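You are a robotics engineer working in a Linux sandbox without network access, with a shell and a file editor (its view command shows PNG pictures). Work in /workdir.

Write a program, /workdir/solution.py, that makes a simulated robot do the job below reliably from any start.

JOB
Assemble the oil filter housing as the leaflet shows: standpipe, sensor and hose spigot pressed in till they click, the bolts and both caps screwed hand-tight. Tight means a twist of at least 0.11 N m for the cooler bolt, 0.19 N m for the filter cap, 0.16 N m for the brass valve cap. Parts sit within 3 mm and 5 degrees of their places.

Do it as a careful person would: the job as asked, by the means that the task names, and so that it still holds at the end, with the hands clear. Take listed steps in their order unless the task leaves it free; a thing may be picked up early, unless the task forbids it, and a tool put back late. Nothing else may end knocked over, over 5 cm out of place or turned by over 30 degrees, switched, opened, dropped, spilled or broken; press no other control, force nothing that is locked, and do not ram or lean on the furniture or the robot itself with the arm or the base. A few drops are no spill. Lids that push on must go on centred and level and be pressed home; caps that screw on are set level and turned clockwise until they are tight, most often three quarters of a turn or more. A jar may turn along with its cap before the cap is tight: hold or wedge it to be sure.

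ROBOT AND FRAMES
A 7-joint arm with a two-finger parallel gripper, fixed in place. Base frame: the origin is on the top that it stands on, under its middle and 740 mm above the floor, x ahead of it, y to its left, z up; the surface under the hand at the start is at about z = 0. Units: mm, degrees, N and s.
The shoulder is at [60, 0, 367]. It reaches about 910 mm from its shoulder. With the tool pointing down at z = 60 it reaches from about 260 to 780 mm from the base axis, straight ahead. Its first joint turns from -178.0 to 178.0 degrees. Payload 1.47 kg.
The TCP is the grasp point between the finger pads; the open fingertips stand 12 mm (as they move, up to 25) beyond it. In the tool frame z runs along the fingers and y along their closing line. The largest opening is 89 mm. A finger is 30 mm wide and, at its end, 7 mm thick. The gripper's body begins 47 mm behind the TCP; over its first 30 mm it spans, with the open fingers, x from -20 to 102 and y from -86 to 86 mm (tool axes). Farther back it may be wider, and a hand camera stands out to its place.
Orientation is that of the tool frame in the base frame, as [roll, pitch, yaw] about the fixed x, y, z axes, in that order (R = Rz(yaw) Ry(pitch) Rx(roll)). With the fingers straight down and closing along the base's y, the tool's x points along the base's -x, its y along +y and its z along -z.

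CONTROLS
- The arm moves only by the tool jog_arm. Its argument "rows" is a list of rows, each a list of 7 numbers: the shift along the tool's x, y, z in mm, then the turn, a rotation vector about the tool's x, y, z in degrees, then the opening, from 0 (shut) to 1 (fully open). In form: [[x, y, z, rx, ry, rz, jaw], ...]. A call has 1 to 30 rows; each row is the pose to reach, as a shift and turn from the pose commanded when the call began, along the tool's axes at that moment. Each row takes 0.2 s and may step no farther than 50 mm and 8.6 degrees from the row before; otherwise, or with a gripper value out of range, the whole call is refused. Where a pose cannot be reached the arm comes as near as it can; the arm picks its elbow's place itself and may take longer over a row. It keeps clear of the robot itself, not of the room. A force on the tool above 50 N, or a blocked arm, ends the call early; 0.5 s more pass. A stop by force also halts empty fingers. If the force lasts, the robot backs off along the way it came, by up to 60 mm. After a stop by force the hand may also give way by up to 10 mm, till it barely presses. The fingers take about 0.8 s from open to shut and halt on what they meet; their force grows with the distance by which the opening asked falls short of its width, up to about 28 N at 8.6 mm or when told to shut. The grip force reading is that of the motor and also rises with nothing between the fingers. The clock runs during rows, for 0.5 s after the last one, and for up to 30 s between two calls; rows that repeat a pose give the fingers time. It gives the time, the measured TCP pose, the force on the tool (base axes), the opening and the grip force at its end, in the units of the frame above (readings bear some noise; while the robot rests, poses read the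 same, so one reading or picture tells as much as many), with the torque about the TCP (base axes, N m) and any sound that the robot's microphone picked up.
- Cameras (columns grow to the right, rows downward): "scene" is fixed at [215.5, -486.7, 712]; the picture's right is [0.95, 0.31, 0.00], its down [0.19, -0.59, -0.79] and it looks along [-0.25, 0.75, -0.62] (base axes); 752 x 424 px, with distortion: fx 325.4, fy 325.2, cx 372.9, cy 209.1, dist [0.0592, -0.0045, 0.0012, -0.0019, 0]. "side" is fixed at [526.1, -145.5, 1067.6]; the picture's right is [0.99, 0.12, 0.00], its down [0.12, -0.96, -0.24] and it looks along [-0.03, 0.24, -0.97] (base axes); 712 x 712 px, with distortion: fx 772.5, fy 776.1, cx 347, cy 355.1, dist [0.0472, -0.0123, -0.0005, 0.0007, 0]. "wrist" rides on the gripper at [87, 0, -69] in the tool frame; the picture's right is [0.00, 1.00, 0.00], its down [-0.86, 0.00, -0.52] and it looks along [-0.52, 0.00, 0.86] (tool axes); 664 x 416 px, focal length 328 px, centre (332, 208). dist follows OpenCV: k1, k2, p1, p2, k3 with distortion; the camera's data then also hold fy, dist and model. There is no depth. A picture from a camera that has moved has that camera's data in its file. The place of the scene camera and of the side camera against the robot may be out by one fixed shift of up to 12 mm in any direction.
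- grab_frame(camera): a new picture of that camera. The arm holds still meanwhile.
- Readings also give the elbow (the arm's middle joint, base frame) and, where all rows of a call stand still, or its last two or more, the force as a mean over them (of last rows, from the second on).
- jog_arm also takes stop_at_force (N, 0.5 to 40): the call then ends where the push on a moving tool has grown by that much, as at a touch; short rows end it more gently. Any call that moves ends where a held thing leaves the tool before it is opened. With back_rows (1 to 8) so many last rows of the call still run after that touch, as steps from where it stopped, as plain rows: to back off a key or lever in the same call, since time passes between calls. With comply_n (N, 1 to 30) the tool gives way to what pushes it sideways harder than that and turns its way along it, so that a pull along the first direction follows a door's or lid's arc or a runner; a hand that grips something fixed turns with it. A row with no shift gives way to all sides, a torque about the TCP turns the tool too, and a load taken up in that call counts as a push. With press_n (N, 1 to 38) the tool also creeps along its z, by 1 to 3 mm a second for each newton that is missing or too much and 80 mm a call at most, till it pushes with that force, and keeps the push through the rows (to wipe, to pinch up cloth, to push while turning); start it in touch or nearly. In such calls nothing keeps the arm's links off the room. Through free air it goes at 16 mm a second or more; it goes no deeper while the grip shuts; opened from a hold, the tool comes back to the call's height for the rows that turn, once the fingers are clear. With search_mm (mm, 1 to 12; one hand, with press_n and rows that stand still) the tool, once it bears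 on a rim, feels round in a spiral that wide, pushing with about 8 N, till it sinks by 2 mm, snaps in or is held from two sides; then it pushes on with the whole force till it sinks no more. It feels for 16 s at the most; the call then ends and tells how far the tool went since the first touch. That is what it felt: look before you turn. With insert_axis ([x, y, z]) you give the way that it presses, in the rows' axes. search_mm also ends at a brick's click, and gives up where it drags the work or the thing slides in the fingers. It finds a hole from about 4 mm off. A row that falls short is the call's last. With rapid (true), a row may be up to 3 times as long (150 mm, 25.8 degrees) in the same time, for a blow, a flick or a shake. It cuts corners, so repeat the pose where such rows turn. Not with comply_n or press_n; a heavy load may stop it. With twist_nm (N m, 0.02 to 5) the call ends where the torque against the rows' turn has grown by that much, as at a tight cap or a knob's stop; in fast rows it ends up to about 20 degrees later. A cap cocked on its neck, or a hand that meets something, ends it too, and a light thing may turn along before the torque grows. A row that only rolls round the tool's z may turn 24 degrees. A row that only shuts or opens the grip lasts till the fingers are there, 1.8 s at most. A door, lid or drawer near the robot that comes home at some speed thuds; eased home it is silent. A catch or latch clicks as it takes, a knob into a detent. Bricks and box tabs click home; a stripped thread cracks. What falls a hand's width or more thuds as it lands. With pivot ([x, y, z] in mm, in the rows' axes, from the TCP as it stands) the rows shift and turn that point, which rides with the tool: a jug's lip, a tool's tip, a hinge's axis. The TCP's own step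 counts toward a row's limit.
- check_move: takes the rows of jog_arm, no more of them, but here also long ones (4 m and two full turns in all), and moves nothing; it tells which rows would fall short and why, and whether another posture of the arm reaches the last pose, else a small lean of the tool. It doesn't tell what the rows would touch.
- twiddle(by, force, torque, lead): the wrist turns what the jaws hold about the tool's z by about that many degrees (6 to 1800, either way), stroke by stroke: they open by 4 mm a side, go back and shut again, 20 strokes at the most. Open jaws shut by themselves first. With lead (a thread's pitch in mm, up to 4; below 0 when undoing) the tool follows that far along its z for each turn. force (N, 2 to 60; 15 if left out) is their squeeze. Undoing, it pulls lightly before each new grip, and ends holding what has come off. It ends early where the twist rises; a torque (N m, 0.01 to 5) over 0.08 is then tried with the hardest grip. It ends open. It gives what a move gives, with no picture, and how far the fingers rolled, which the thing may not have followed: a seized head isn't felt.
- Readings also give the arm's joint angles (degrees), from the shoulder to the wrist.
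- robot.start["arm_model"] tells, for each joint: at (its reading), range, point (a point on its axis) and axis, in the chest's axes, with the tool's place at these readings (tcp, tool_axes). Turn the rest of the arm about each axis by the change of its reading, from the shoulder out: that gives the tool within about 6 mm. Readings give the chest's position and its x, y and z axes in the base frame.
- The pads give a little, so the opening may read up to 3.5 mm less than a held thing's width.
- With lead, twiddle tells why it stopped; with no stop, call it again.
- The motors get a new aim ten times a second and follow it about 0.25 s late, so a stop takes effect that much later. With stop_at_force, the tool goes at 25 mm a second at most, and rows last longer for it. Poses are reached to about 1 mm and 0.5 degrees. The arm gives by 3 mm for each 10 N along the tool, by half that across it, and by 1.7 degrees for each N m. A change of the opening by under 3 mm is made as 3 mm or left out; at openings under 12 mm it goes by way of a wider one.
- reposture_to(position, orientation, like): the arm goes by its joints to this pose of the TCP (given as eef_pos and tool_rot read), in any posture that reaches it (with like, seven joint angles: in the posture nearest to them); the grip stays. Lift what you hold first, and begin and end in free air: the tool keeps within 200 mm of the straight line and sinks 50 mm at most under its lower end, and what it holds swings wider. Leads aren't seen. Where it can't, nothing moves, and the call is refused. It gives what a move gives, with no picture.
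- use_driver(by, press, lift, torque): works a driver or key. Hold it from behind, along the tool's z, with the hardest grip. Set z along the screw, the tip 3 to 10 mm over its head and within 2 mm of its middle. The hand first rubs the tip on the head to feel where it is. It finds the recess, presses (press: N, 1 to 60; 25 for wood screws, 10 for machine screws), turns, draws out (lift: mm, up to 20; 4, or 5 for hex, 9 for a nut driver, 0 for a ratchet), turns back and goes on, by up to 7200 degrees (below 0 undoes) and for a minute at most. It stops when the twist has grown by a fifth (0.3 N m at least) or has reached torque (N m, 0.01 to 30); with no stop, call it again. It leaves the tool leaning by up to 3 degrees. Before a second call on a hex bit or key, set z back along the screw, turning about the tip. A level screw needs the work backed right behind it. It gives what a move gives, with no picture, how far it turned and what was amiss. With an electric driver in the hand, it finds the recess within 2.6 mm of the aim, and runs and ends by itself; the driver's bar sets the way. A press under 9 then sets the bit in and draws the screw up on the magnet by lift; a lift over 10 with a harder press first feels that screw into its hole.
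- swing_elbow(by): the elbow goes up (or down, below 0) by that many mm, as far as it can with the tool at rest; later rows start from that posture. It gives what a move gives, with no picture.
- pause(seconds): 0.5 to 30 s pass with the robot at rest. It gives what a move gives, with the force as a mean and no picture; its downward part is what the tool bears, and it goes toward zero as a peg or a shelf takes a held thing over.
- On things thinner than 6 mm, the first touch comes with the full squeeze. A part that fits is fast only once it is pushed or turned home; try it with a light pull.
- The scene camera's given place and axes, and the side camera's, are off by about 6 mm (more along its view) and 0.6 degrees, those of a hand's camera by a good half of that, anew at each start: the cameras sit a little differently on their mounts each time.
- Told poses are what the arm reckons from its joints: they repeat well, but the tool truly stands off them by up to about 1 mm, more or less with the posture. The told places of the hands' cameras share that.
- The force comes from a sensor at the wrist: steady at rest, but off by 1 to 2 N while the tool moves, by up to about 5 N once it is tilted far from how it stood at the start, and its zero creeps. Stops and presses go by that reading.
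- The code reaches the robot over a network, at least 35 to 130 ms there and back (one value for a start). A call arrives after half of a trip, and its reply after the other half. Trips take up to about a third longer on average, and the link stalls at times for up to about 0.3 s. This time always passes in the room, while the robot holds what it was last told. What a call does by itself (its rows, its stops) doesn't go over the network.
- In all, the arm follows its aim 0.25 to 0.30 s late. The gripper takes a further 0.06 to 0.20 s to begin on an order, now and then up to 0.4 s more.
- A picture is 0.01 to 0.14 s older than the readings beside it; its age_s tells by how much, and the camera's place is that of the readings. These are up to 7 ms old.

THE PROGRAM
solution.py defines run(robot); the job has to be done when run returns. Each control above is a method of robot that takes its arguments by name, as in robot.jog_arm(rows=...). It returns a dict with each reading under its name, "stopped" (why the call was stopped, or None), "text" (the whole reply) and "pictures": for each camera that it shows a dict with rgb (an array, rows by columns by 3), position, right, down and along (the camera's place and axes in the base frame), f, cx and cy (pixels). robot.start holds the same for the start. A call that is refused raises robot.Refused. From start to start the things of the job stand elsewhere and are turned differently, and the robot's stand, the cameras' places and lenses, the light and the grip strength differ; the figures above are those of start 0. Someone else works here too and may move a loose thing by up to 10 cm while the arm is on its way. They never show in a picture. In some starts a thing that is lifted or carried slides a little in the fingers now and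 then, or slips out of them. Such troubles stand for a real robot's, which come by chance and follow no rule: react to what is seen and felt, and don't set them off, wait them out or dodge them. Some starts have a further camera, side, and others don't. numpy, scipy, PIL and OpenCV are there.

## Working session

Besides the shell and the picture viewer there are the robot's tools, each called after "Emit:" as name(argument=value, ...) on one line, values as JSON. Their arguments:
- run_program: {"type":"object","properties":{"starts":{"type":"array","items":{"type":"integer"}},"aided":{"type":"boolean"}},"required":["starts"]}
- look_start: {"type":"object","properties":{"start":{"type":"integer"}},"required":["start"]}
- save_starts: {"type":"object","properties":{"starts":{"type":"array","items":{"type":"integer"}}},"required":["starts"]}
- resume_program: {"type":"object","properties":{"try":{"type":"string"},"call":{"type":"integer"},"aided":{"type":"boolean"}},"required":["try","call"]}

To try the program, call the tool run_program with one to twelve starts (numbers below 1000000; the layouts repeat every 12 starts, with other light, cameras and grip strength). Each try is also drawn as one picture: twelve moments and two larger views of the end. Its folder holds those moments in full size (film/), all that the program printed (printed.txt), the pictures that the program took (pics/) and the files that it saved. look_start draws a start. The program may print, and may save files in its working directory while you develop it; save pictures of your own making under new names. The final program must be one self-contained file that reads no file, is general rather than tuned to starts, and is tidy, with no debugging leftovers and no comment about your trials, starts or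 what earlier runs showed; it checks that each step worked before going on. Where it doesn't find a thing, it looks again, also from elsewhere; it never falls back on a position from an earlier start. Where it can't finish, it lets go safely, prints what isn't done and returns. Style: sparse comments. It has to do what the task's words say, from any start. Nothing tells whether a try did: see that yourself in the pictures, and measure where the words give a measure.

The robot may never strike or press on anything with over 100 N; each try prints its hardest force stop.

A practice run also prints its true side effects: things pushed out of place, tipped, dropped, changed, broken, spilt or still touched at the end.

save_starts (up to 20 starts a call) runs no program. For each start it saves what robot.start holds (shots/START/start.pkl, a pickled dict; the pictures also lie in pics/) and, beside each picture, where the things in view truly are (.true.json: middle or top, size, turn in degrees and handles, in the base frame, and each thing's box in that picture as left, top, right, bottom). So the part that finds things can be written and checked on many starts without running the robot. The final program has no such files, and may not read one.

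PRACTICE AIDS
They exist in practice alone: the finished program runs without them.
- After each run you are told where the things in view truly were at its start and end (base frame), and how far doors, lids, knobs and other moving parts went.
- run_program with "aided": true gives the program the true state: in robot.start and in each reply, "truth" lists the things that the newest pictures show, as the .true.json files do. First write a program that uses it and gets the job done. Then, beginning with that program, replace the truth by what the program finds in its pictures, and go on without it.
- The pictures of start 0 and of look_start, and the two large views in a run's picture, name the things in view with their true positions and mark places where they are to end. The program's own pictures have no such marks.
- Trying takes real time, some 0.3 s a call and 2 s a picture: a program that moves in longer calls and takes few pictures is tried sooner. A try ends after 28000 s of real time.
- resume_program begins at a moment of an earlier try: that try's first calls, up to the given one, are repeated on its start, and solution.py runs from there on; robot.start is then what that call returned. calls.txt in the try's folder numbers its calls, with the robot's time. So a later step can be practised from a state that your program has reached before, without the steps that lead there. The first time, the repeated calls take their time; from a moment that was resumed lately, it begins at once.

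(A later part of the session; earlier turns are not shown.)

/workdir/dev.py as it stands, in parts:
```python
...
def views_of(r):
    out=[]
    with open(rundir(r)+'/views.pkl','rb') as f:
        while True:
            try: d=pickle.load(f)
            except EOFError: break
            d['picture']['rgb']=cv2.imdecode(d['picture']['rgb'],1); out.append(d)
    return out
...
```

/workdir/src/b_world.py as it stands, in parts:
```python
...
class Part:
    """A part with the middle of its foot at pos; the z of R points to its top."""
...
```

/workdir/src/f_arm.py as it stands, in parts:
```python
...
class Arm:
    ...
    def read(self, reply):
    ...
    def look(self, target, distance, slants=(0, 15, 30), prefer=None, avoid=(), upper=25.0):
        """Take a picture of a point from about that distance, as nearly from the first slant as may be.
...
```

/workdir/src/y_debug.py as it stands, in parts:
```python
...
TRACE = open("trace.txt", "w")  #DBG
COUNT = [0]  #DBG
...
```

```bash
cd /workdir && cat src/d_vision.py src/y_debug.py x_survey.py build.py dev.py
```

```text
# ---------------------------------------------------------------- fitting outlines to pictures

class Outline:
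    """Points on a thing's edges in its own frame, with the edges' directions and the way out.

    Across each edge the picture map named in looks falls outward; a name with "?" may also rise.
    """

    def __init__(self, points, tangents, outward, looks):
        self.points = np.asarray(points, float)
        self.tangents = np.broadcast_to(tangents, self.points.shape)
        self.outward = np.broadcast_to(outward, self.points.shape)
        self.looks = np.broadcast_to(np.asarray(looks, "U8"), len(self.points))

    def __add__(self, other):
        return Outline(*(np.concatenate([getattr(self, k), getattr(other, k)])
                         for k in ("points", "tangents", "outward", "looks")))

    def __len__(self):
        return len(self.points)

    def only(self, keep):
        return Outline(self.points[keep], self.tangents[keep], self.outward[keep], self.looks[keep])

    def seen(self, view, pos, R):
        """Pixels and outward normals in the picture."""
        points = self.points @ R.T + pos
        pixels = view.project(points)
        t = unit(view.project(points + self.tangents @ R.T * 0.3) - pixels)
        normals = np.column_stack([t[:, 1], -t[:, 0]])
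        out = view.project(points + self.outward @ R.T * 0.3) - pixels
        return pixels, normals * np.where((normals * out).sum(1) < 0, -1, 1)[:, None]


def join(outlines):
    return sum(outlines[1:], outlines[0])


def circle(centre, radius, look, count=24):
    out = ring(count)
    return Outline(np.asarray(centre) + out * radius, np.cross(UP, out), out, look)


def segment(a, b, outward, look, count):
    a, b = np.asarray(a, float), np.asarray(b, float)
    return Outline(a + ((np.arange(count) + 0.5) / count)[:, None] * (b - a), unit(b - a), outward, look)


def rectangle(low, high, z, look, inset=10.0, spacing=8.0):
    (x0, y0), (x1, y1) = low, high
    nx, ny = int((x1 - x0) / spacing), int((y1 - y0) / spacing)
    return join([segment((x0 + inset, y, z), (x1 - inset, y, z), s * EY, look, nx) for y, s in ((y0, -1), (y1, 1))]
                + [segment((x, y0 + inset, z), (x, y1 - inset, z), s * EX, look, ny) for x, s in ((x0, -1), (x1, 1))])


def steps_across(view, outline, pixels, normals, width):
    """The fall of each point's map over one pixel, at offsets along its normal."""
    offsets = np.linspace(-width, width, 2 * int(np.ceil(width * 3)) + 1)
    falls = np.zeros((len(pixels), len(offsets)))
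    for look in set(outline.looks):
        i = outline.looks == look
        at = (pixels[i, None] + offsets[:, None] * normals[i, None]).astype(np.float32)
        half = (0.6 * normals[i, None]).astype(np.float32)
        image = view.map(look.rstrip("?"))
        inner, outer = (map_coordinates(image, np.moveaxis((at + s * half)[..., ::-1], -1, 0), order=1, mode="nearest")
                        for s in (-1, 1))
        falls[i] = np.abs(inner - outer) if look.endswith("?") else inner - outer
    return offsets, falls


def find_edges(view, outline, pos, R, width):
    """The picture's edge next to each point: pixels, normals and weights from 0 to 1."""
    pixels, normals = outline.seen(view, pos, R)
    offsets, falls = steps_across(view, outline, pixels, normals, width)
    j = (falls * (1 - 0.4 * (offsets / width) ** 2)).argmax(1)
    rows, k = np.arange(len(j)), np.clip(j, 1, len(offsets) - 2)
    near = np.clip(k[:, None] + np.arange(-3, 4), 0, len(offsets) - 1)
    share = np.maximum(falls[rows[:, None], near] - 0.6 * falls[rows, k, None], 0) + 1e-9
    shift = (share * offsets[near]).sum(1) / share.sum(1)
    weight = np.clip((falls[rows, k] - 0.015) / 0.06, 0, 1) * (j == k)
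    return pixels + shift[:, None] * normals, normals, weight


def visible(view, outline, pos, R, solids):
    points = outline.points @ R.T + pos
    keep = view.shows(view.project(points))
    if keep.any() and solids:
        keep[keep] = ~hidden(points[keep], view.eye, solids)
    return outline.only(keep)


def fit_outline(views, outline_for, pose_of, spread, widths, solids=()):
    """Fit the numbers x of pose_of(x) so that the outline lies on the pictures' edges.

    x starts at zero, and spread tells how far each number may be off.
    """
    x = np.zeros(len(spread))
    spread = np.asarray(spread, float)
    for width in widths:
        pos, R = pose_of(x)
        marks = []
        for view in views:
            outline = visible(view, outline_for(view, pos, R), pos, R, solids)
            if len(outline):
                marks.append((view, outline.points, *find_edges(view, outline, pos, R, width)))
        if not marks:
            break

        def misses(x):
            pos, R = pose_of(x)
            return np.concatenate([((v.project(p @ R.T + pos) - e) * n).sum(1) for v, p, e, n, _ in marks])

        weight = np.concatenate([m[4] for m in marks])
        miss = misses(x)
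        J = np.column_stack([(misses(x + d) - miss) / 0.01 for d in np.eye(len(x)) * 0.01])
        move = np.zeros(len(x))
        for scale in (width, width / 2, width / 3, width / 4):
            w = weight / (1 + ((miss + J @ move) / max(scale, 0.5)) ** 2) / max(width / 2, 1.0) ** 2
            move = -np.linalg.solve(J.T @ (J * w[:, None]) + np.diag(spread ** -2), J.T @ (w * miss) + x / spread ** 2)
        x = x + move
    return x


def support(view, outline, pos, R, solids=(), width=1.0, full=0.08):
    """How well the picture bears out the visible outline, from 0 to 1, and the share that is visible."""
    shown = visible(view, outline, pos, R, solids)
    if len(shown) < 6:
        return 0.0, 0.0
    _, falls = steps_across(view, shown, *shown.seen(view, pos, R), width)
    return float(np.clip(falls.max(1) / full, 0, 1).mean()), len(shown) / len(outline)


def level_pose(pos, R):
    """pose_of for a shift and a turn about the vertical."""
    return lambda x: (pos + x[:3], turn(UP * x[3]) @ R)


def best_shift(view, outline, pos, R, reach, solids=()):
    """The level shift within reach that lays the outline best on the picture's edges."""
    outline = visible(view, outline, pos, R, solids)
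    if len(outline) < 6:
        return np.zeros(3)
    step = max(0.8, reach / 12)
    shifts = level_grid((-reach, -reach), (reach + 0.1, reach + 0.1), step, 0).reshape(-1, 3)
    _, normals = outline.seen(view, pos, R)
    pixels = view.project((outline.points @ R.T + pos)[None] + shifts[:, None])
    half = normals * max(1.0, step * view.focal[0] / norm(pos - view.eye))
    total = np.zeros(len(shifts))
    for look in set(outline.looks):
        i = outline.looks == look
        image = view.map(look.rstrip("?"))
        inner, outer = (cv2.remap(image, (pixels[:, i] + s * half[i]).astype(np.float32), None, cv2.INTER_LINEAR,
                                  borderMode=cv2.BORDER_REPLICATE) for s in (-1, 1))
        total += np.tanh((np.abs(inner - outer) if look.endswith("?") else inner - outer) / 0.2).sum(1)
    return shifts[total.argmax()]


# ---------------------------------------------------------------- housing, rack and leaflet

def spots(view, look, grid, radius, full=0.15):
    """How much each point of a level grid looks like a spot of that size."""
    size = radius / (grid[0, 1, 0] - grid[0, 0, 0])
    image, seen = view.flatten(view.map(look), grid)
    return np.clip((blur(image, size * 0.6) - blur(image, size * 2)) / full, -0.5, 1) * seen


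def find_pattern(marks, grid, yaws):
    """The place at which the maps are highest at their points, and its score."""
    step = grid[0, 1, 0] - grid[0, 0, 0]
    pad, (h, w) = int(280 / step), grid.shape[:2]
    marks = [(np.pad(image, pad), np.array(points, float)[:, :2]) for image, points in marks]
    best = (-1e9, None)
    for yaw in yaws:
        total = np.zeros((h, w), np.float32)
        for image, points in marks:
            for u, v in np.round(points @ turn(UP * yaw)[:2, :2].T / step).astype(int) + pad:
                total += image[v:v + h, u:u + w]
        i = np.unravel_index(total.argmax(), total.shape)
        if total[i] > best[0]:
            best = (float(total[i]), Place(grid[i][:2], yaw))
    return best


def spot_rack(view):
    grid = level_grid((-850, -900), (980, 900), 4, 36)
    marks = [(spots(view, look, grid, radius, 0.25), RACK_SEATS[kind]) for kind, look, radius in
             (("orange seal", "orange", 10), ("green seal", "green", 9), ("spring", "blue", 7), ("brass cap", "yellow", 14))]
    score, place = find_pattern(marks, grid, range(0, 360, 3))
    return score / 6, place


def spot_housing(view, guess):
    grid = level_grid(guess.origin - 220, guess.origin + 220, 2, DECK)
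    ports = sum((HOLES[k] for k in ("orange seal", "green seal", "sensor", "spigot")), [])
    marks = [(spots(view, "dark", grid, 9, 0.25), ports), (spots(view, "dark", grid, 5, 0.25), HOLES["bolt"]),
             (spots(view, "light", grid, 22, 0.1) / 2, [(0, 0), (10, -50), (-50, -55), (-100, 0), (0, 25), (55, 0)])]
    score, place = find_pattern(marks, grid, guess.yaw + np.arange(-40, 40, 1.5))
    return score / 13, place


def housing_outline():
    holes = [circle((x, y, DECK), r, "dark", 32 if r > 8 else 20) for x, y, r in sum(HOLES.values(), [])]
    return join(holes + [circle((*BORE, DECK), 7.4, "dark")])


def calibrate(views, housing, solids):
    """Fit the hand camera's mount and the housing's place together to several pictures of the holes."""
    outline, marks = housing_outline(), []
    for view in views:
        pos = housing.origin + best_shift(view, outline, housing.origin, housing.R, 12, solids)
        pose_of = level_pose(pos, housing.R)
        pos, R = pose_of(fit_outline([view], lambda *_: outline, pose_of, (5, 5, 5, 3), (4, 2.5, 1.5, 1.2), solids))
        quality, share = support(view, outline, pos, R, solids)
        if quality > 0.7 and share > 0.4:
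            shown = visible(view, outline, pos, R, solids)
            marks.append((view, shown.points, *find_edges(view, shown, pos, R, 1.2)))
    if len(marks) < 3:
        raise Failed("the housing's holes are not seen")

    def misses(x):
        place, drifts = Place(housing.origin + x[6:9], housing.yaw + x[9]), x[10:].reshape(-1, 3)
        out = [x[:3] / 3, x[3:6] / 0.4, x[8:9] / 0.6, x[10:] / 0.35]
        for (view, points, edges, normals, weight), drift in zip(marks, drifts):
            view.remount(x[:6])
            out.append(((view.project(place.at(points) + drift) - edges) * normals).sum(1) * weight)
        return np.concatenate(out)

    x = least_squares(misses, np.zeros(10 + 3 * len(marks)), max_nfev=12).x
    print("calibration", x[:10], len(marks), np.std(misses(x)), np.std(x[10:]))  #DBG
    return x[:6], Place(housing.origin[:2] + x[6:8], housing.yaw + x[9])


def rack_outline():
    holes = [(x, 52, 4.3) for x in (0, 54, 108, 162)] + [(54, 104, 6.3), (108, 104, 8.3), (0, 156, 7.3)]
    return (join([circle((x, y, RACK_TOP), r, "dark") for x, y, r in holes])
            + rectangle((-27, -27), (189, 183), RACK_TOP - 1, "yellow", spacing=12))


def fit_rack(views, rack, solids, reach=16):
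    """The rack's place from a near guess, and how well the pictures bear it out."""
    outline = rack_outline()
    view = max(views, key=lambda v: len(visible(v, outline, rack.origin, rack.R, solids)) / norm(v.eye - rack.origin) ** 0.3)
    best = (-1.0, rack)
    for yaw in rack.yaw + np.array([0, -3, 3]):
        R = turn(UP * yaw)
        pos = rack.at([81, 78, 0]) - R @ (81, 78, 0)
        pose_of = level_pose(pos + best_shift(view, outline, pos, R, reach, solids), R)
        pos, R = pose_of(fit_outline(views, lambda *_: outline, pose_of, (5, 5, 0.3, 3), (5, 3, 2, 1.5), solids))
        holes = outline.only(outline.looks == "dark")
        quality = support(view, holes, pos, R, solids)[0]
        if quality > best[0]:
            best = (quality, Place(pos[:2], yaw_of(R[:, 0])))
    return best


def leaflet_outline():
    w, up = LEAFLET[0] / 2, turn(-EX * LEAFLET_LEAN) @ UP
    return join([segment((-w, 0, 1), (w, 0, 1), -EY, "light", 24)]
                + [segment((s * w, 0, 1), s * w * EX + up * 170, s * EX, "light", 10) for s in (-1, 1)])


def find_leaflet(views, housing, solids):
    """The middle of the leaflet's foot and its yaw, or None."""
    outline = leaflet_outline()
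    shifts = housing.at(level_grid((-330, 70), (200, 330), 6, 0).reshape(-1, 3))
    best = (0.0, None)
    for yaw in housing.yaw + np.arange(-30, 31, 2):
        R = turn(UP * yaw)
        total, count = np.zeros((len(shifts), len(outline))), np.zeros((len(shifts), len(outline)))
        for view in views:
            inner, outer = (view.project(shifts[:, None] + (outline.points + s * 5 * outline.outward) @ R.T)
                            for s in (-1, 1))
            seen = view.shows(inner) & view.shows(outer)
            a, b = (cv2.remap(view.map("light"), p.astype(np.float32), None, cv2.INTER_LINEAR) for p in (inner, outer))
            total += np.clip((a - b) / 0.4, -0.3, 1) * seen
            count += seen
        score = (total / (count + 0.3)).mean(1)
        if score.max() > best[0]:
            best = (float(score.max()), Place(shifts[score.argmax()][:2], yaw))
    print("leaflet score", round(best[0], 2))  #DBG
    if best[0] < 0.45:
        return None
    pose_of = level_pose(best[1].origin, best[1].R)
    pos, R = pose_of(fit_outline(views, lambda *_: outline, pose_of, (6, 6, 0.3, 2), (5, 3), solids))
    return Place(pos[:2], yaw_of(R[:, 0]))
import pickle, time  #DBG
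np.set_printoptions(precision=2, suppress=True, linewidth=170)  #DBG
KEPT = []  #DBG
TRACE = open("trace.txt", "w")  #DBG
COUNT = [0]  #DBG
def trace(arm, name, arguments):  #DBG
    r = arm.reply; COUNT[0] += 1  #DBG
    a = {k: v for k, v in arguments.items() if k not in ("rows", "position", "orientation", "like")}  #DBG
    extra = [l for l in r["text"].split("\n") if not l.startswith(("t:", "eef_pos", "tool_rot", "contact_force", "moment", "finger_", "joint", "elbow", "chest"))]  #DBG
    dev = f"dev {np.abs(arm.q - arguments['like']).max():.0f}" if "like" in arguments else (np.array(arguments["rows"][-1]), len(arguments["rows"])) if "rows" in arguments else ""  #DBG
    print(COUNT[0], r["t"], name[:7], dev, a, "p", arm.p, "F", arm.force, "M", r["moment"], "gap", arm.gap, r["finger_force"], r["stopped"] or "", " | ".join(extra), file=TRACE, flush=True)  #DBG
def keep_view(arm, view, picture, camera):  #DBG
    COUNT[0] += 1  #DBG
    view.number = len(KEPT); KEPT.append(COUNT[0])  #DBG
    print(COUNT[0], "picture", view.number, camera, file=TRACE, flush=True)  #DBG
    with open("views.pkl", "ab") as f:  #DBG
        pickle.dump(dict(call=COUNT[0], camera=camera, picture={**picture, "rgb": cv2.imencode(".png", picture["rgb"])[1]}, p=arm.p, R=arm.R, gap=arm.gap, q=arm.q, mount=arm.mount, load=arm.load and (arm.load.kind, arm.load.pos, arm.load.R), places=[w and (w.origin, w.yaw) for w in (arm.world.housing, arm.world.rack, arm.world.leaflet)], parts=[(w.kind, w.pos, w.R, w.fitted) for w in arm.world.parts], truth=arm.reply.get("truth")), f)  #DBG
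def say(*words):  #DBG
    print(f"[{COUNT[0]}]", *words); print("##", *words, file=TRACE, flush=True)  #DBG
KINDS={'cooler bolt':'bolt','white standpipe':'standpipe','oil pressure sensor':'sensor','filter cap':'filter cap','oil filter':'filter','new oil cooler':'cooler'}
def run(robot):
    world=World(); arm=Arm(robot,world)
    v=arm.make_view(robot.start['pictures']['scene'],'scene')
    score,rack=spot_rack(v); world.rack=rack; world.housing=Place(rack.at([-160,85,0]),rack.yaw); say('rack',score)
    v0=arm.look(world.housing.at([60,0,30]),420)
    score,world.housing=spot_housing(v0,world.housing); say('housing',score,world.housing.origin,world.housing.yaw)
    h=world.housing
    v1=arm.look(h.at([-60,160,0]),430,(30,15,45),prefer=lambda a:2*(1-abs(a[:,0]@h.R[:,0])))
    world.leaflet=find_leaflet([v0,v1],h,world.housing_solids()+STAND)
    if world.leaflet: say('leaflet',h.local(world.leaflet.origin),world.leaflet.yaw-h.yaw)
    V=[]
    for k,sl in enumerate(((0,15,30),(35,25,15),(35,25,15),(35,25,15),(10,25,0))):
        V.append(arm.look(h.at([-15,-20,DECK]),225,sl,avoid=V,prefer=lambda a:sum(2*max(0,a[:,0]@v.axes[:,0])**2 for v in V)))
    arm.mount,world.housing=calibrate(V,h,world.housing_solids()[-1:]); h=world.housing; say('housing',h.origin,h.yaw)
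    for y,xs in ((-170,(-400,-130,130,370)),(130,(370,130,-130,-400))):
        for x in xs:
            t=h.at([x,y,10])
            try: arm.look(t,330,(0,15,30,45))
            except Failed as e: say('survey',x,y,e)
    for t in robot.start['truth']:
        if t['name'] in KINDS:
            try:
                v=arm.look(np.array(t['centre']),190,(10,25,40)); say(t['name'],v.number)
            except Failed as e: say(t['name'],e)
import glob,sys
final='final' in sys.argv
extra=[a for a in sys.argv[1:] if a.endswith('.py')]
fs=sorted(glob.glob('/workdir/src/*.py'))
s=''.join(open(f).read() for f in fs+extra)
if final: s=''.join(l for l in s.splitlines(True) if not l.rstrip().endswith('#DBG')).rstrip()+'\n'
compile(s,'solution.py','exec')
open('/workdir/solution.py','w').write(s); print(len(s.splitlines()),'lines')
import glob,pickle,time,os,json,sys
for _f in sorted(glob.glob('/workdir/src/[a-x]*.py')): exec(compile(open(_f).read(),_f,'exec'))
from util import mosaic,gam,truth,load,rackpose
np.set_printoptions(precision=2,suppress=True,linewidth=170)
def say(*a): print(*a)
def rundir(r): return glob.glob(f'/workdir/runs/{int(r):03d}_*')[0] if str(r).isdigit() else r
def views_of(r):
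    out=[]
    with open(rundir(r)+'/views.pkl','rb') as f:
        while True:
            try: d=pickle.load(f)
            except EOFError: break
            d['picture']['rgb']=cv2.imdecode(d['picture']['rgb'],1); out.append(d)
    return out
def mkview(d,mount=None):
    a=Arm.__new__(Arm); a.mount=d['mount'] if mount is None else mount; a.p,a.R,a.gap=d['p'],d['R'],d['gap']
    v=a.make_view(d['picture'],d['camera']); v.d=d; return v
def mkworld(d):
    w=World(); w.housing,w.rack,w.leaflet=[p and Place(*p) for p in d['places']]
    for k,p,R,f in d['parts']:
        w.parts.append(Part(k,p,R)); w.parts[-1].fitted=f
    return w
def crop(view,centre,size=120,scale=3,marks=(),g=.75):
    c=view.project(centre); M=np.array([[scale,0,scale*(size/2-c[0])],[0,scale,scale*(size/2-c[1])]])
    im=gam(cv2.warpAffine(view.rgb[:,:,::-1].copy(),M,(int(size*scale),)*2,flags=cv2.INTER_CUBIC),g)
    for px,col in marks:
        for u in px@M[:,:2].T+M[:,2]: cv2.circle(im,(int(u[0]*8),int(u[1]*8)),6,col,-1,cv2.LINE_AA,3)
    return im
```

```bash
cd /workdir && sed -i 's/h.at(\[-60,160,0\])/h.at([-60,115,10])/' x_survey.py && python3 build.py x_survey.py
```

```text
1189 lines
```

Emit:
run_program(starts=[13,20], aided=true)

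```text
start 13: the program ran to its end; ended at 81 s after 66 calls; force stops 0; side effects: none; picture: runs/009_start13/film.png
truly, at the start (base frame, mm): large orange seal middle [262.0, -505.0, 33.0], turned -90.0 degrees; small green seal middle [263.0, -613.0, 33.0], turned -90.0 degrees; small green seal middle [263.0, -667.0, 33.0], turned -90.0 degrees; large orange seal middle [262.0, -559.0, 33.0], turned -90.0 degrees; new oil cooler middle [178.0, -9.0, 24.0], turned -92.0 degrees; oil filter middle [385.0, -47.0, 36.0], turned -147.0 degrees; valve piston middle [366.0, -504.0, 35.0], turned -90.0 degrees; valve spring middle [367.0, -666.0, 31.0], turned -90.0 degrees; cooler bolt middle [39.0, -682.0, 9.0], turned -70.0 degrees; cooler bolt middle [189.0, -669.0, 9.0], turned -54.0 degrees; cooler bolt middle [89.0, -437.0, 9.0], turned 44.0 degrees; cooler bolt middle [378.0, -397.0, 9.0], turned -79.0 degrees; white standpipe middle [128.0, -344.0, 13.0], turned -20.0 degrees; filter cap middle [558.0, -82.0, 31.0], turned 180.0 degrees; brass valve cap middle [419.0, -612.0, 48.0], turned -90.0 degrees; oil pressure sensor middle [403.0, -317.0, 11.0], turned 81.0 degrees
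truly, at the end (base frame, mm): large orange seal middle [262.0, -505.0, 33.0], turned -90.0 degrees; small green seal middle [263.0, -613.0, 33.0], turned -90.0 degrees; small green seal middle [263.0, -667.0, 33.0], turned -90.0 degrees; large orange seal middle [262.0, -559.0, 33.0], turned -90.0 degrees; new oil cooler middle [178.0, -9.0, 24.0], turned -92.0 degrees; oil filter middle [385.0, -47.0, 36.0], turned -147.0 degrees; valve piston middle [366.0, -504.0, 35.0], turned -90.0 degrees; valve spring middle [367.0, -666.0, 31.0], turned -90.0 degrees; cooler bolt middle [39.0, -682.0, 9.0], turned -70.0 degrees; cooler bolt middle [189.0, -669.0, 9.0], turned -54.0 degrees; cooler bolt middle [89.0, -437.0, 9.0], turned 44.0 degrees; cooler bolt middle [378.0, -397.0, 9.0], turned -79.0 degrees; white standpipe middle [128.0, -344.0, 13.0], turned -20.0 degrees; filter cap middle [558.0, -82.0, 31.0], turned 180.0 degrees; brass valve cap middle [419.0, -612.0, 48.0], turned -90.0 degrees; oil pressure sensor middle [403.0, -317.0, 11.0], turned 81.0 degrees
[0] rack 0.9814322789510092
[2] housing 1.0 [ 281. -352.    0.] 267.5
leaflet score 0.68
[4] leaflet [ 31.74 191.32   0.  ] -355.8778226369367
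calibration [-3.85  0.45  0.71 -0.1  -0.07 -0.29  3.8  -3.05 -0.4   2.68] 5 0.2724287431563227 0.14252356982226919
[17] housing [ 284.8  -355.05    0.  ] 270.1754218502726
[41] new oil cooler 15
[43] oil filter 16
[48] cooler bolt 17
[50] cooler bolt 18
[52] cooler bolt 19
[54] cooler bolt 20
[56] white standpipe 21
[60] filter cap 22
[66] oil pressure sensor 23

start 20: the program ran to its end; ended at 127 s after 89 calls; force stops 0; side effects: none; picture: runs/009_start20/film.png
truly, at the start (base frame, mm): large orange seal middle [226.0, 434.0, 33.0], turned 45.0 degrees; small green seal middle [303.0, 511.0, 33.0], turned 45.0 degrees; small green seal middle [341.0, 549.0, 33.0], turned 45.0 degrees; large orange seal middle [264.0, 472.0, 33.0], turned 45.0 degrees; new oil cooler middle [-239.0, 90.0, 24.0], turned -121.0 degrees; oil filter middle [-71.0, 443.0, 36.0], turned 72.0 degrees; valve piston middle [153.0, 508.0, 35.0], turned 45.0 degrees; valve spring middle [267.0, 622.0, 31.0], turned 45.0 degrees; cooler bolt middle [226.0, 257.0, 9.0], turned 79.0 degrees; cooler bolt middle [116.0, 647.0, 9.0], turned -91.0 degrees; cooler bolt middle [394.0, 586.0, 9.0], turned -163.0 degrees; cooler bolt middle [464.0, 577.0, 9.0], turned -113.0 degrees; white standpipe middle [302.0, 688.0, 13.0], turned -72.0 degrees; filter cap middle [-213.0, 305.0, 31.0], turned 97.0 degrees; brass valve cap middle [192.0, 621.0, 48.0], turned 45.0 degrees; oil pressure sensor middle [254.0, 301.0, 11.0], turned 106.0 degrees
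truly, at the end (base frame, mm): large orange seal middle [226.0, 434.0, 33.0], turned 45.0 degrees; small green seal middle [303.0, 511.0, 33.0], turned 45.0 degrees; small green seal middle [341.0, 549.0, 33.0], turned 45.0 degrees; large orange seal middle [264.0, 472.0, 33.0], turned 45.0 degrees; new oil cooler middle [-239.0, 90.0, 24.0], turned -121.0 degrees; oil filter middle [-71.0, 443.0, 36.0], turned 72.0 degrees; valve piston middle [153.0, 508.0, 35.0], turned 45.0 degrees; valve spring middle [267.0, 622.0, 31.0], turned 45.0 degrees; cooler bolt middle [226.0, 257.0, 9.0], turned 79.0 degrees; cooler bolt middle [116.0, 647.0, 9.0], turned -91.0 degrees; cooler bolt middle [394.0, 586.0, 9.0], turned -163.0 degrees; cooler bolt middle [464.0, 577.0, 9.0], turned -113.0 degrees; white standpipe middle [302.0, 688.0, 13.0], turned -72.0 degrees; filter cap middle [-213.0, 305.0, 31.0], turned 97.0 degrees; brass valve cap middle [33.0, 639.0, 13.0], turned 171.0 degrees; oil pressure sensor middle [254.0, 301.0, 11.0], turned 106.0 degrees
[0] rack 0.9996822675069174
[2] housing 1.0 [ 57.77 377.97   0.  ] 44.0
leaflet score 0.57
[4] leaflet [-91.06 217.05   0.  ] 1.2739252856901118
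calibration [-1.32 -4.22 -6.35  0.35 -0.01 -0.33 -8.98  4.09 -0.    1.33] 5 0.2709155260998444 0.15127746046233967
[18] housing [ 48.79 382.06   0.  ] 45.331418121560795
[59] new oil cooler 15
[71] oil filter 16
[74] cooler bolt 17
[77] cooler bolt 18
[79] cooler bolt 19
[81] cooler bolt 20
[83] white standpipe 21
[86] filter cap 22
[89] oil pressure sensor 23
```

View /workdir/runs/009_start20/film.png

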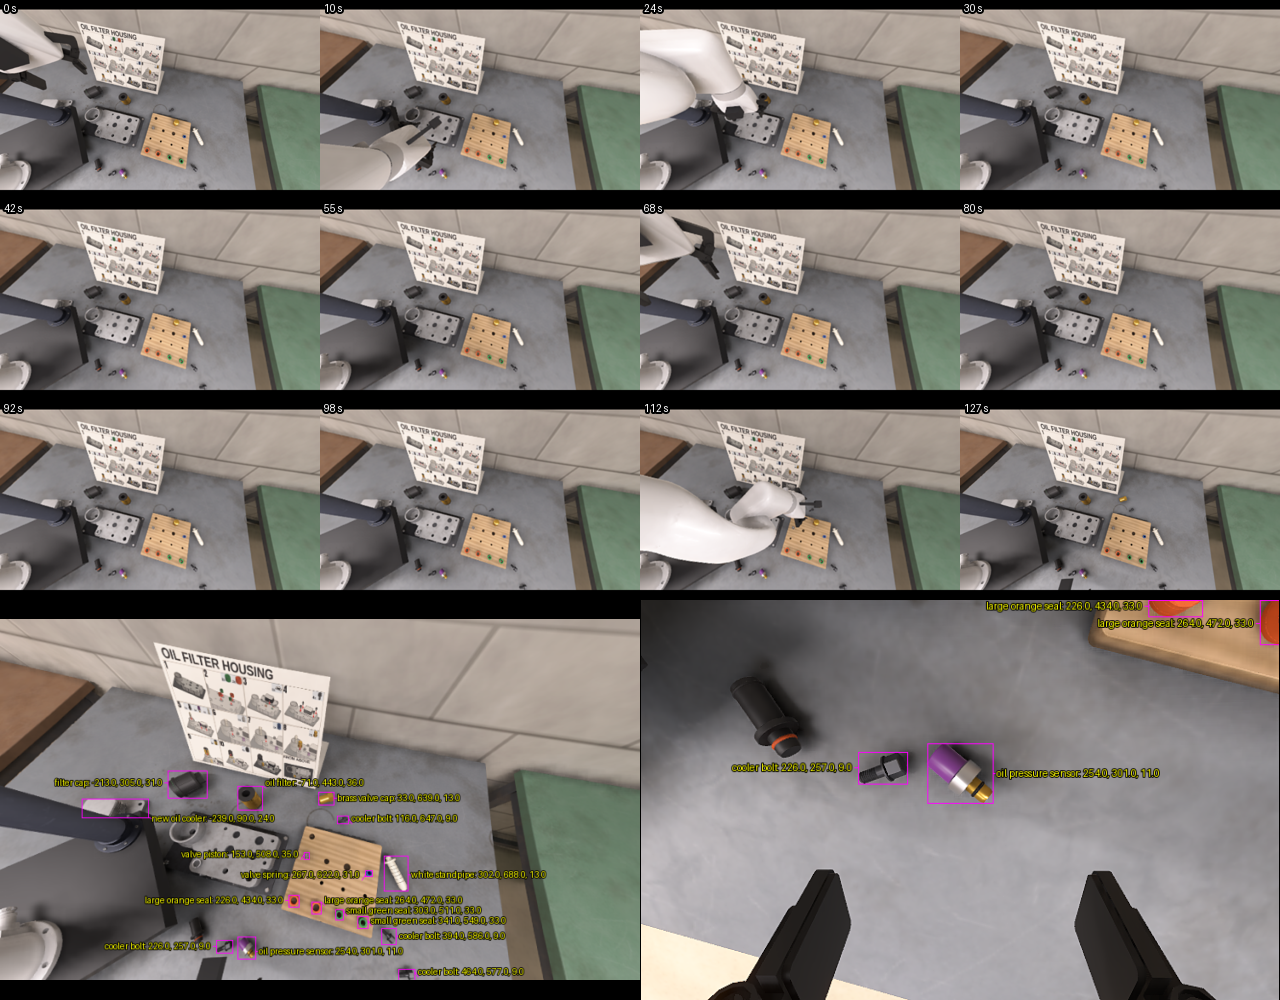

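```bash
cd /workdir && cut -c1-190 runs/009_start20/trace.txt | sed -n 1,100p; cat > /tmp/a.py <<'E'
exec(open('/workdir/dev.py').read())
for i,d in enumerate(views_of('/workdir/runs/009_start20')):
    t=[t for t in d['truth'] or [] if 'brass' in t['name']]
    print(i,d['call'],t and t[0]['centre'])
E
python3 /tmp/a.py
```

```text
## rack 0.9996822675069174
1 2.5 repostu dev 2 {} p [141.5 386.  350.2] F [-0.2  0.   0. ] M [0.03, -0.04, 0.01] gap 88.8 0.1  
2 picture 0 wrist
## housing 1.0 [ 57.77 377.97   0.  ] 44.0
3 5.0 repostu dev 1 {} p [115.5 315.  271.4] F [-0.3  0.   0.2] M [0.03, -0.09, 0.04] gap 88.8 0.1  
4 picture 1 wrist
## leaflet [-91.06 217.05   0.  ] 1.2739252856901118
5 8.3 repostu dev 0 {} p [103.5 329.2 169.3] F [-0.2  0.   0. ] M [0.02, -0.05, 0.02] gap 88.8 0.1  
6 picture 2 wrist
7 10.5 repostu dev 2 {} p [102.6 340.7 170.4] F [-0.1 -0.1  0.1] M [0.03, -0.04, 0.01] gap 88.8 0.0  
8 12.4 repostu dev 5 {} p [101.9 353.1 172.2] F [-0.2 -0.3  0. ] M [0.04, -0.04, 0.01] gap 88.8 0.0  
9 picture 3 wrist
10 15.3 repostu dev 2 {} p [ 88.2 337.1 175.5] F [-0.1 -0.2  0. ] M [0.04, -0.02, 0.0] gap 88.8 0.1  
11 picture 4 wrist
12 17.8 repostu dev 0 {} p [ 48.5 356.  170. ] F [ 0.2 -0.1 -0.1] M [0.03, 0.01, 0.0] gap 88.8 0.0  
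13 19.9 repostu dev 4 {} p [ 24.9 371.2 163.9] F [0.2 0.1 0.1] M [-0.01, 0.0, -0.01] gap 88.8 0.0  
14 22.0 repostu dev 4 {} p [ 11.9 393.7 162.5] F [0.  0.  0.3] M [0.01, 0.01, 0.0] gap 88.8 0.1  
15 picture 5 wrist
16 24.1 repostu dev 4 {} p [ 33.4 375.6 166.9] F [0.4 0.  0.1] M [-0.01, 0.06, -0.01] gap 88.8 0.2  
17 26.0 repostu dev 2 {} p [ 60.6 361.4 178.2] F [0.1 0.1 0. ] M [0.0, 0.01, 0.0] gap 88.8 0.0  
18 picture 6 wrist
## housing [ 48.79 382.06   0.  ] 45.331418121560795
19 28.5 repostu dev 3 {} p [ 22.6 457.1 467.9] F [-0.1 -0.1  0.4] M [0.02, 0.0, 0.0] gap 88.8 0.1  
20 29.7 repostu dev 3 {} p [ 33.4 343.5 769.7] F [0.7 0.1 0.3] M [0.01, 0.0, 0.11] gap 88.8 0.0  
21 31.6 repostu dev 3 {} p [ 23.5 173.4 899.1] F [ 0.  -0.3 -0.1] M [0.06, -0.04, 0.04] gap 88.8 0.1  
22 32.6 repostu dev 3 {} p [128.7   1.9 948.3] F [-0.1  0.1  0. ] M [0.08, -0.07, 0.09] gap 88.8 0.0  
23 34.5 repostu dev 3 {} p [-151.3   67.2  847. ] F [ 0.  -0.1  0. ] M [0.06, -0.07, 0.05] gap 88.8 0.0  
24 35.6 repostu dev 2 {} p [-315.3  105.6  624.4] F [-0.2  0.1 -0.4] M [0.05, -0.03, 0.02] gap 88.8 0.0  
25 37.5 repostu dev 2 {} p [-336.    81.2  379.7] F [-0.1  0.   0. ] M [0.01, -0.02, 0.01] gap 88.8 0.2  
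26 38.6 repostu dev 1 {} p [-241.7   -3.4  205.7] F [ 0.4 -0.1 -0.2] M [0.01, 0.06, 0.01] gap 88.8 0.0  
27 picture 7 wrist
28 40.6 repostu dev 1 {} p [-169.4   39.2  265.6] F [0.1 0.1 0.2] M [-0.02, 0.06, -0.02] gap 88.8 0.1  
29 42.1 repostu dev 1 {} p [-102.7   66.4  326.9] F [ 0.  -0.3  0.1] M [0.05, 0.05, 0.0] gap 88.8 0.2  
30 44.0 repostu dev 5 {} p [-52.8  78.7 468.9] F [-0.1 -0.3  0. ] M [0.06, 0.02, 0.0] gap 88.8 0.0  
31 46.8 repostu dev 100 {} p [ 86.7  67.8 547.1] F [-0.2 -0.1  0.1] M [0.02, 0.0, -0.01] gap 88.8 0.0  
32 48.2 repostu dev 0 {} p [147.7 146.1 512.7] F [-0.1 -0.1  0.2] M [0.03, -0.02, 0.01] gap 88.8 0.0  
33 49.5 repostu dev 1 {} p [166.  229.3 434.9] F [ 0.1 -0.2  0. ] M [0.05, -0.01, 0.01] gap 88.8 0.0  
34 51.5 repostu dev 2 {} p [142.9 287.7 327.3] F [ 0.  -0.2  0. ] M [0.06, -0.05, 0.0] gap 88.8 0.1  
35 52.8 repostu dev 6 {} p [ 97.3 300.1 205.3] F [ 0.3 -0.1 -0.4] M [0.02, 0.0, 0.02] gap 88.8 0.1  
36 picture 8 wrist
37 55.1 repostu dev 1 {} p [286.2 311.7 240.9] F [0.  0.  0.3] M [0.03, -0.01, 0.0] gap 88.8 0.0  
38 picture 9 wrist
39 57.7 repostu dev 2 {} p [405.4 482.8 240.9] F [ 0.3 -0.1  0. ] M [0.02, 0.07, 0.01] gap 88.8 0.0  
40 picture 10 wrist
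41 59.5 repostu dev 1 {} p [214.8 687.4 239.7] F [ 0.1 -0.3  0.1] M [0.05, 0.03, 0.0] gap 88.8 0.1  
42 picture 11 wrist
43 62.5 repostu dev 4 {} p [ 96.8 565.2 240.5] F [0.2 0.  0.2] M [0.04, -0.01, 0.02] gap 88.8 0.1  
44 picture 12 wrist
45 64.7 repostu dev 2 {} p [-108.9  424.6  240.7] F [-0.1 -0.3  0.4] M [0.06, -0.06, 0.01] gap 88.8 0.0  
46 picture 13 wrist
47 67.7 repostu dev 3 {} p [ 17.1 367.6 387. ] F [0.3 0.1 0.1] M [-0.02, 0.04, -0.01] gap 88.8 0.1  
48 69.3 repostu dev 2 {} p [114.9 227.  514.3] F [ 0.2  0.1 -0.2] M [-0.02, 0.04, -0.01] gap 88.8 0.0  
49 70.8 repostu dev 4 {} p [201.2  64.2 514.8] F [0.3 0.1 0.1] M [0.0, 0.06, -0.01] gap 88.8 0.2  
50 72.0 repostu dev 3 {} p [ 89.7  23.1 665.8] F [ 0.5  0.1 -0.2] M [0.0, 0.08, 0.0] gap 88.8 0.1  
51 74.0 repostu dev 41 {} p [-114.2   37.6  714.1] F [0.5 0.1 0.1] M [-0.02, 0.1, 0.01] gap 88.8 0.0  
52 76.0 repostu dev 4 {} p [-151.6   93.2  727.9] F [0.2 0.  0.1] M [-0.01, 0.07, 0.01] gap 88.8 0.0  
53 77.2 repostu dev 2 {} p [-193.8  142.9  742.9] F [0.3 0.1 0. ] M [0.01, 0.07, 0.03] gap 88.8 0.0  
54 78.5 repostu dev 4 {} p [-274.5  224.7  619.1] F [0.1 0.3 0.2] M [-0.03, 0.08, 0.02] gap 88.8 0.1  
55 79.8 repostu dev 4 {} p [-335.8  219.9  432.2] F [ 0.1 -0.1  0.2] M [0.01, 0.05, 0.01] gap 88.8 0.0  
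56 81.8 repostu dev 4 {} p [-325.6  139.5  241.9] F [ 0.2 -0.2  0.2] M [0.04, 0.05, 0.01] gap 88.8 0.1  
57 picture 14 wrist
58 83.4 repostu dev 2 {} p [-227.8   55.3  120.9] F [ 0.3  0.  -0.1] M [0.02, 0.05, 0.01] gap 88.8 0.0  
59 picture 15 wrist
## new oil cooler 15
60 86.4 repostu dev 1 {} p [-387.7   97.8  358. ] F [ 0.4 -0.4  0. ] M [0.07, -0.01, 0.01] gap 88.8 0.0  
61 87.7 repostu dev 0 {} p [-377.2   64.1  679.6] F [ 0.  -0.3  0. ] M [0.05, -0.1, 0.04] gap 88.8 0.1  
62 91.1 repostu dev 98 {} p [-175.6  -66.9  941. ] F [-0.3  0.  -0.1] M [0.05, -0.09, 0.11] gap 88.8 0.0  
63 92.3 repostu dev 1 {} p [ -24.4   58.3 1029.9] F [-0.3 -0.6  0.2] M [-0.03, -0.06, 0.05] gap 88.8 0.0  
64 94.1 repostu dev 7 {} p [ 183.6   93.4 1064.8] F [-0.1  0.   0.1] M [0.02, -0.03, 0.08] gap 88.8 0.2  
65 96.0 repostu dev 2 {} p [ 62.9 259.5 995.8] F [-0.1  0.   0. ] M [0.03, -0.02, 0.07] gap 88.8 0.0  
66 97.9 repostu dev 3 {} p [-10.1 404.8 867.5] F [0. 0. 0.] M [0.03, 0.0, 0.06] gap 88.8 0.0  
67 99.0 repostu dev 1 {} p [-34.6 507.6 702.4] F [-0.3 -0.3 -0.3] M [0.07, 0.02, 0.01] gap 88.8 0.0  
68 100.3 repostu dev 4 {} p [-68.8 545.7 500.1] F [-0.8 -0.2 -0.4] M [0.1, -0.02, -0.07] gap 88.8 0.1  
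69 101.5 repostu dev 8 {} p [-73.3 509.4 299.8] F [ 0.1 -0.1  0. ] M [0.04, 0.03, 0.02] gap 88.8 0.1  
70 102.8 repostu dev 2 {} p [-57.5 401.1 129.2] F [ 0.4 -0.6 -0.2] M [0.09, 0.07, -0.01] gap 88.8 0.0  
71 picture 16 wrist
## oil filter 16
72 105.7 repostu dev 1 {} p [ 97.7 376.2 102. ] F [ 0.3 -0.1 -0.1] M [0.02, 0.06, 0.0] gap 88.8 0.0  
73 107.5 repostu dev 2 {} p [215.1 290.9 106. ] F [0.1 0.2 0. ] M [-0.02, 0.0, 0.0] gap 88.8 0.1  
74 picture 17 wrist
## cooler bolt 17
75 109.6 repostu dev 0 {} p [194.9 457.7  95.8] F [ 0.4 -0.1  0.1] M [0.02, 0.06, -0.01] gap 88.8 0.1  
76 112.0 repostu dev 2 {} p [105.5 596.3  98.4] F [ 0.1 -0.1  0. ] M [0.02, 0.04, 0.0] gap 88.8 0.1  
77 picture 18 wrist
## cooler bolt 18
78 114.2 repostu dev 2 {} p [357.4 548.3  98.2] F [ 0.3 -0.3  0.1] M [0.03, 0.07, 0.01] gap 88.8 0.1  
79 picture 19 wrist
## cooler bolt 19
80 115.4 repostu dev 2 {} p [419.  537.6  94.6] F [0.2 0.  0.1] M [0.01, 0.07, -0.02] gap 88.8 0.1  
81 picture 20 wrist
## cooler bolt 20
82 117.7 repostu dev 4 {} p [278.9 629.2  95.1] F [0.  0.  0.1] M [0.0, 0.04, -0.01] gap 88.8 0.0  
83 picture 21 wrist
## white standpipe 21
84 120.8 repostu dev 2 {} p [ 48.4 543.5  74.4] F [ 0.3 -0.3  0.2] M [0.06, 0.03, -0.01] gap 88.8 0.1  
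85 123.1 repostu dev 1 {} p [-169.9  344.8  115.8] F [ 0.2  0.  -0.3] M [-0.01, -0.02, 0.01] gap 88.8 0.0  
86 picture 22 wrist
## filter cap 22
87 125.3 repostu dev 3 {} p [ 75.  386.8 103.8] F [ 0.2 -0.1  0.1] M [0.04, -0.02, 0.01] gap 88.8 0.0  
88 126.6 repostu dev 1 {} p [288.3 289.8 107.4] F [ 0.1 -0.1  0. ] M [0.03, -0.01, 0.01] gap 88.8 0.2  
0 2 [192.0, 621.0, 48.0]
1 4 [192.0, 621.0, 48.0]
2 6 [192.0, 621.0, 48.0]
3 9 [192.0, 621.0, 48.0]
4 11 [192.0, 621.0, 48.0]
5 15 [192.0, 621.0, 48.0]
6 18 [192.0, 621.0, 48.0]
7 27 [192.0, 621.0, 48.0]
8 36 [192.0, 621.0, 48.0]
9 38 [192.0, 621.0, 48.0]
10 40 [192.0, 621.0, 48.0]
11 42 [192.0, 621.0, 48.0]
12 44 [192.0, 621.0, 48.0]
13 46 [192.0, 621.0, 48.0]
14 57 [192.0, 621.0, 48.0]
15 59 [192.0, 621.0, 48.0]
16 71 [192.0, 621.0, 48.0]
17 74 [192.0, 621.0, 48.0]
18 77 [192.0, 621.0, 48.0]
19 79 [192.0, 621.0, 48.0]
20 81 [192.0, 621.0, 48.0]
21 83 [192.0, 621.0, 48.0]
22 86 [33.0, 639.0, 13.0]
23 89 [33.0, 639.0, 13.0]
```

```bash
cd /workdir && python3 - <<'E'
s=open('src/y_debug.py').read()
s=s.replace('''    print(COUNT[0], r["t"], name[:7]''','''    if "like" in arguments and np.abs(arm.q - arguments["like"]).max() > 9: print("   DEVIATED", COUNT[0], "from", getattr(arm, "last_q", None), "like", np.array(arguments["like"]), "got", arm.q, file=TRACE)  #DBG
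    arm.last_q = arm.q  #DBG
    print(COUNT[0], r["t"], name[:7]''')
open('src/y_debug.py','w').write(s)
s=open('x_survey.py').read()
s=s.replace("    for t in robot.start['truth']:\n","    for t in robot.start['truth']:\n        if t['name'] in ('brass valve cap','oil filter','filter cap'): world.parts.append(Part('filter',np.array(t['centre'])*(1,1,0),np.eye(3)))\n    for t in robot.start['truth']:\n")
s=s.replace("v=arm.look(np.array(t['centre']),190,(10,25,40))","v=arm.look(np.array(t['centre']),200,(10,25,40),upper=80)")
open('x_survey.py','w').write(s)
E
python3 build.py x_survey.py
```

```text
1193 lines
```

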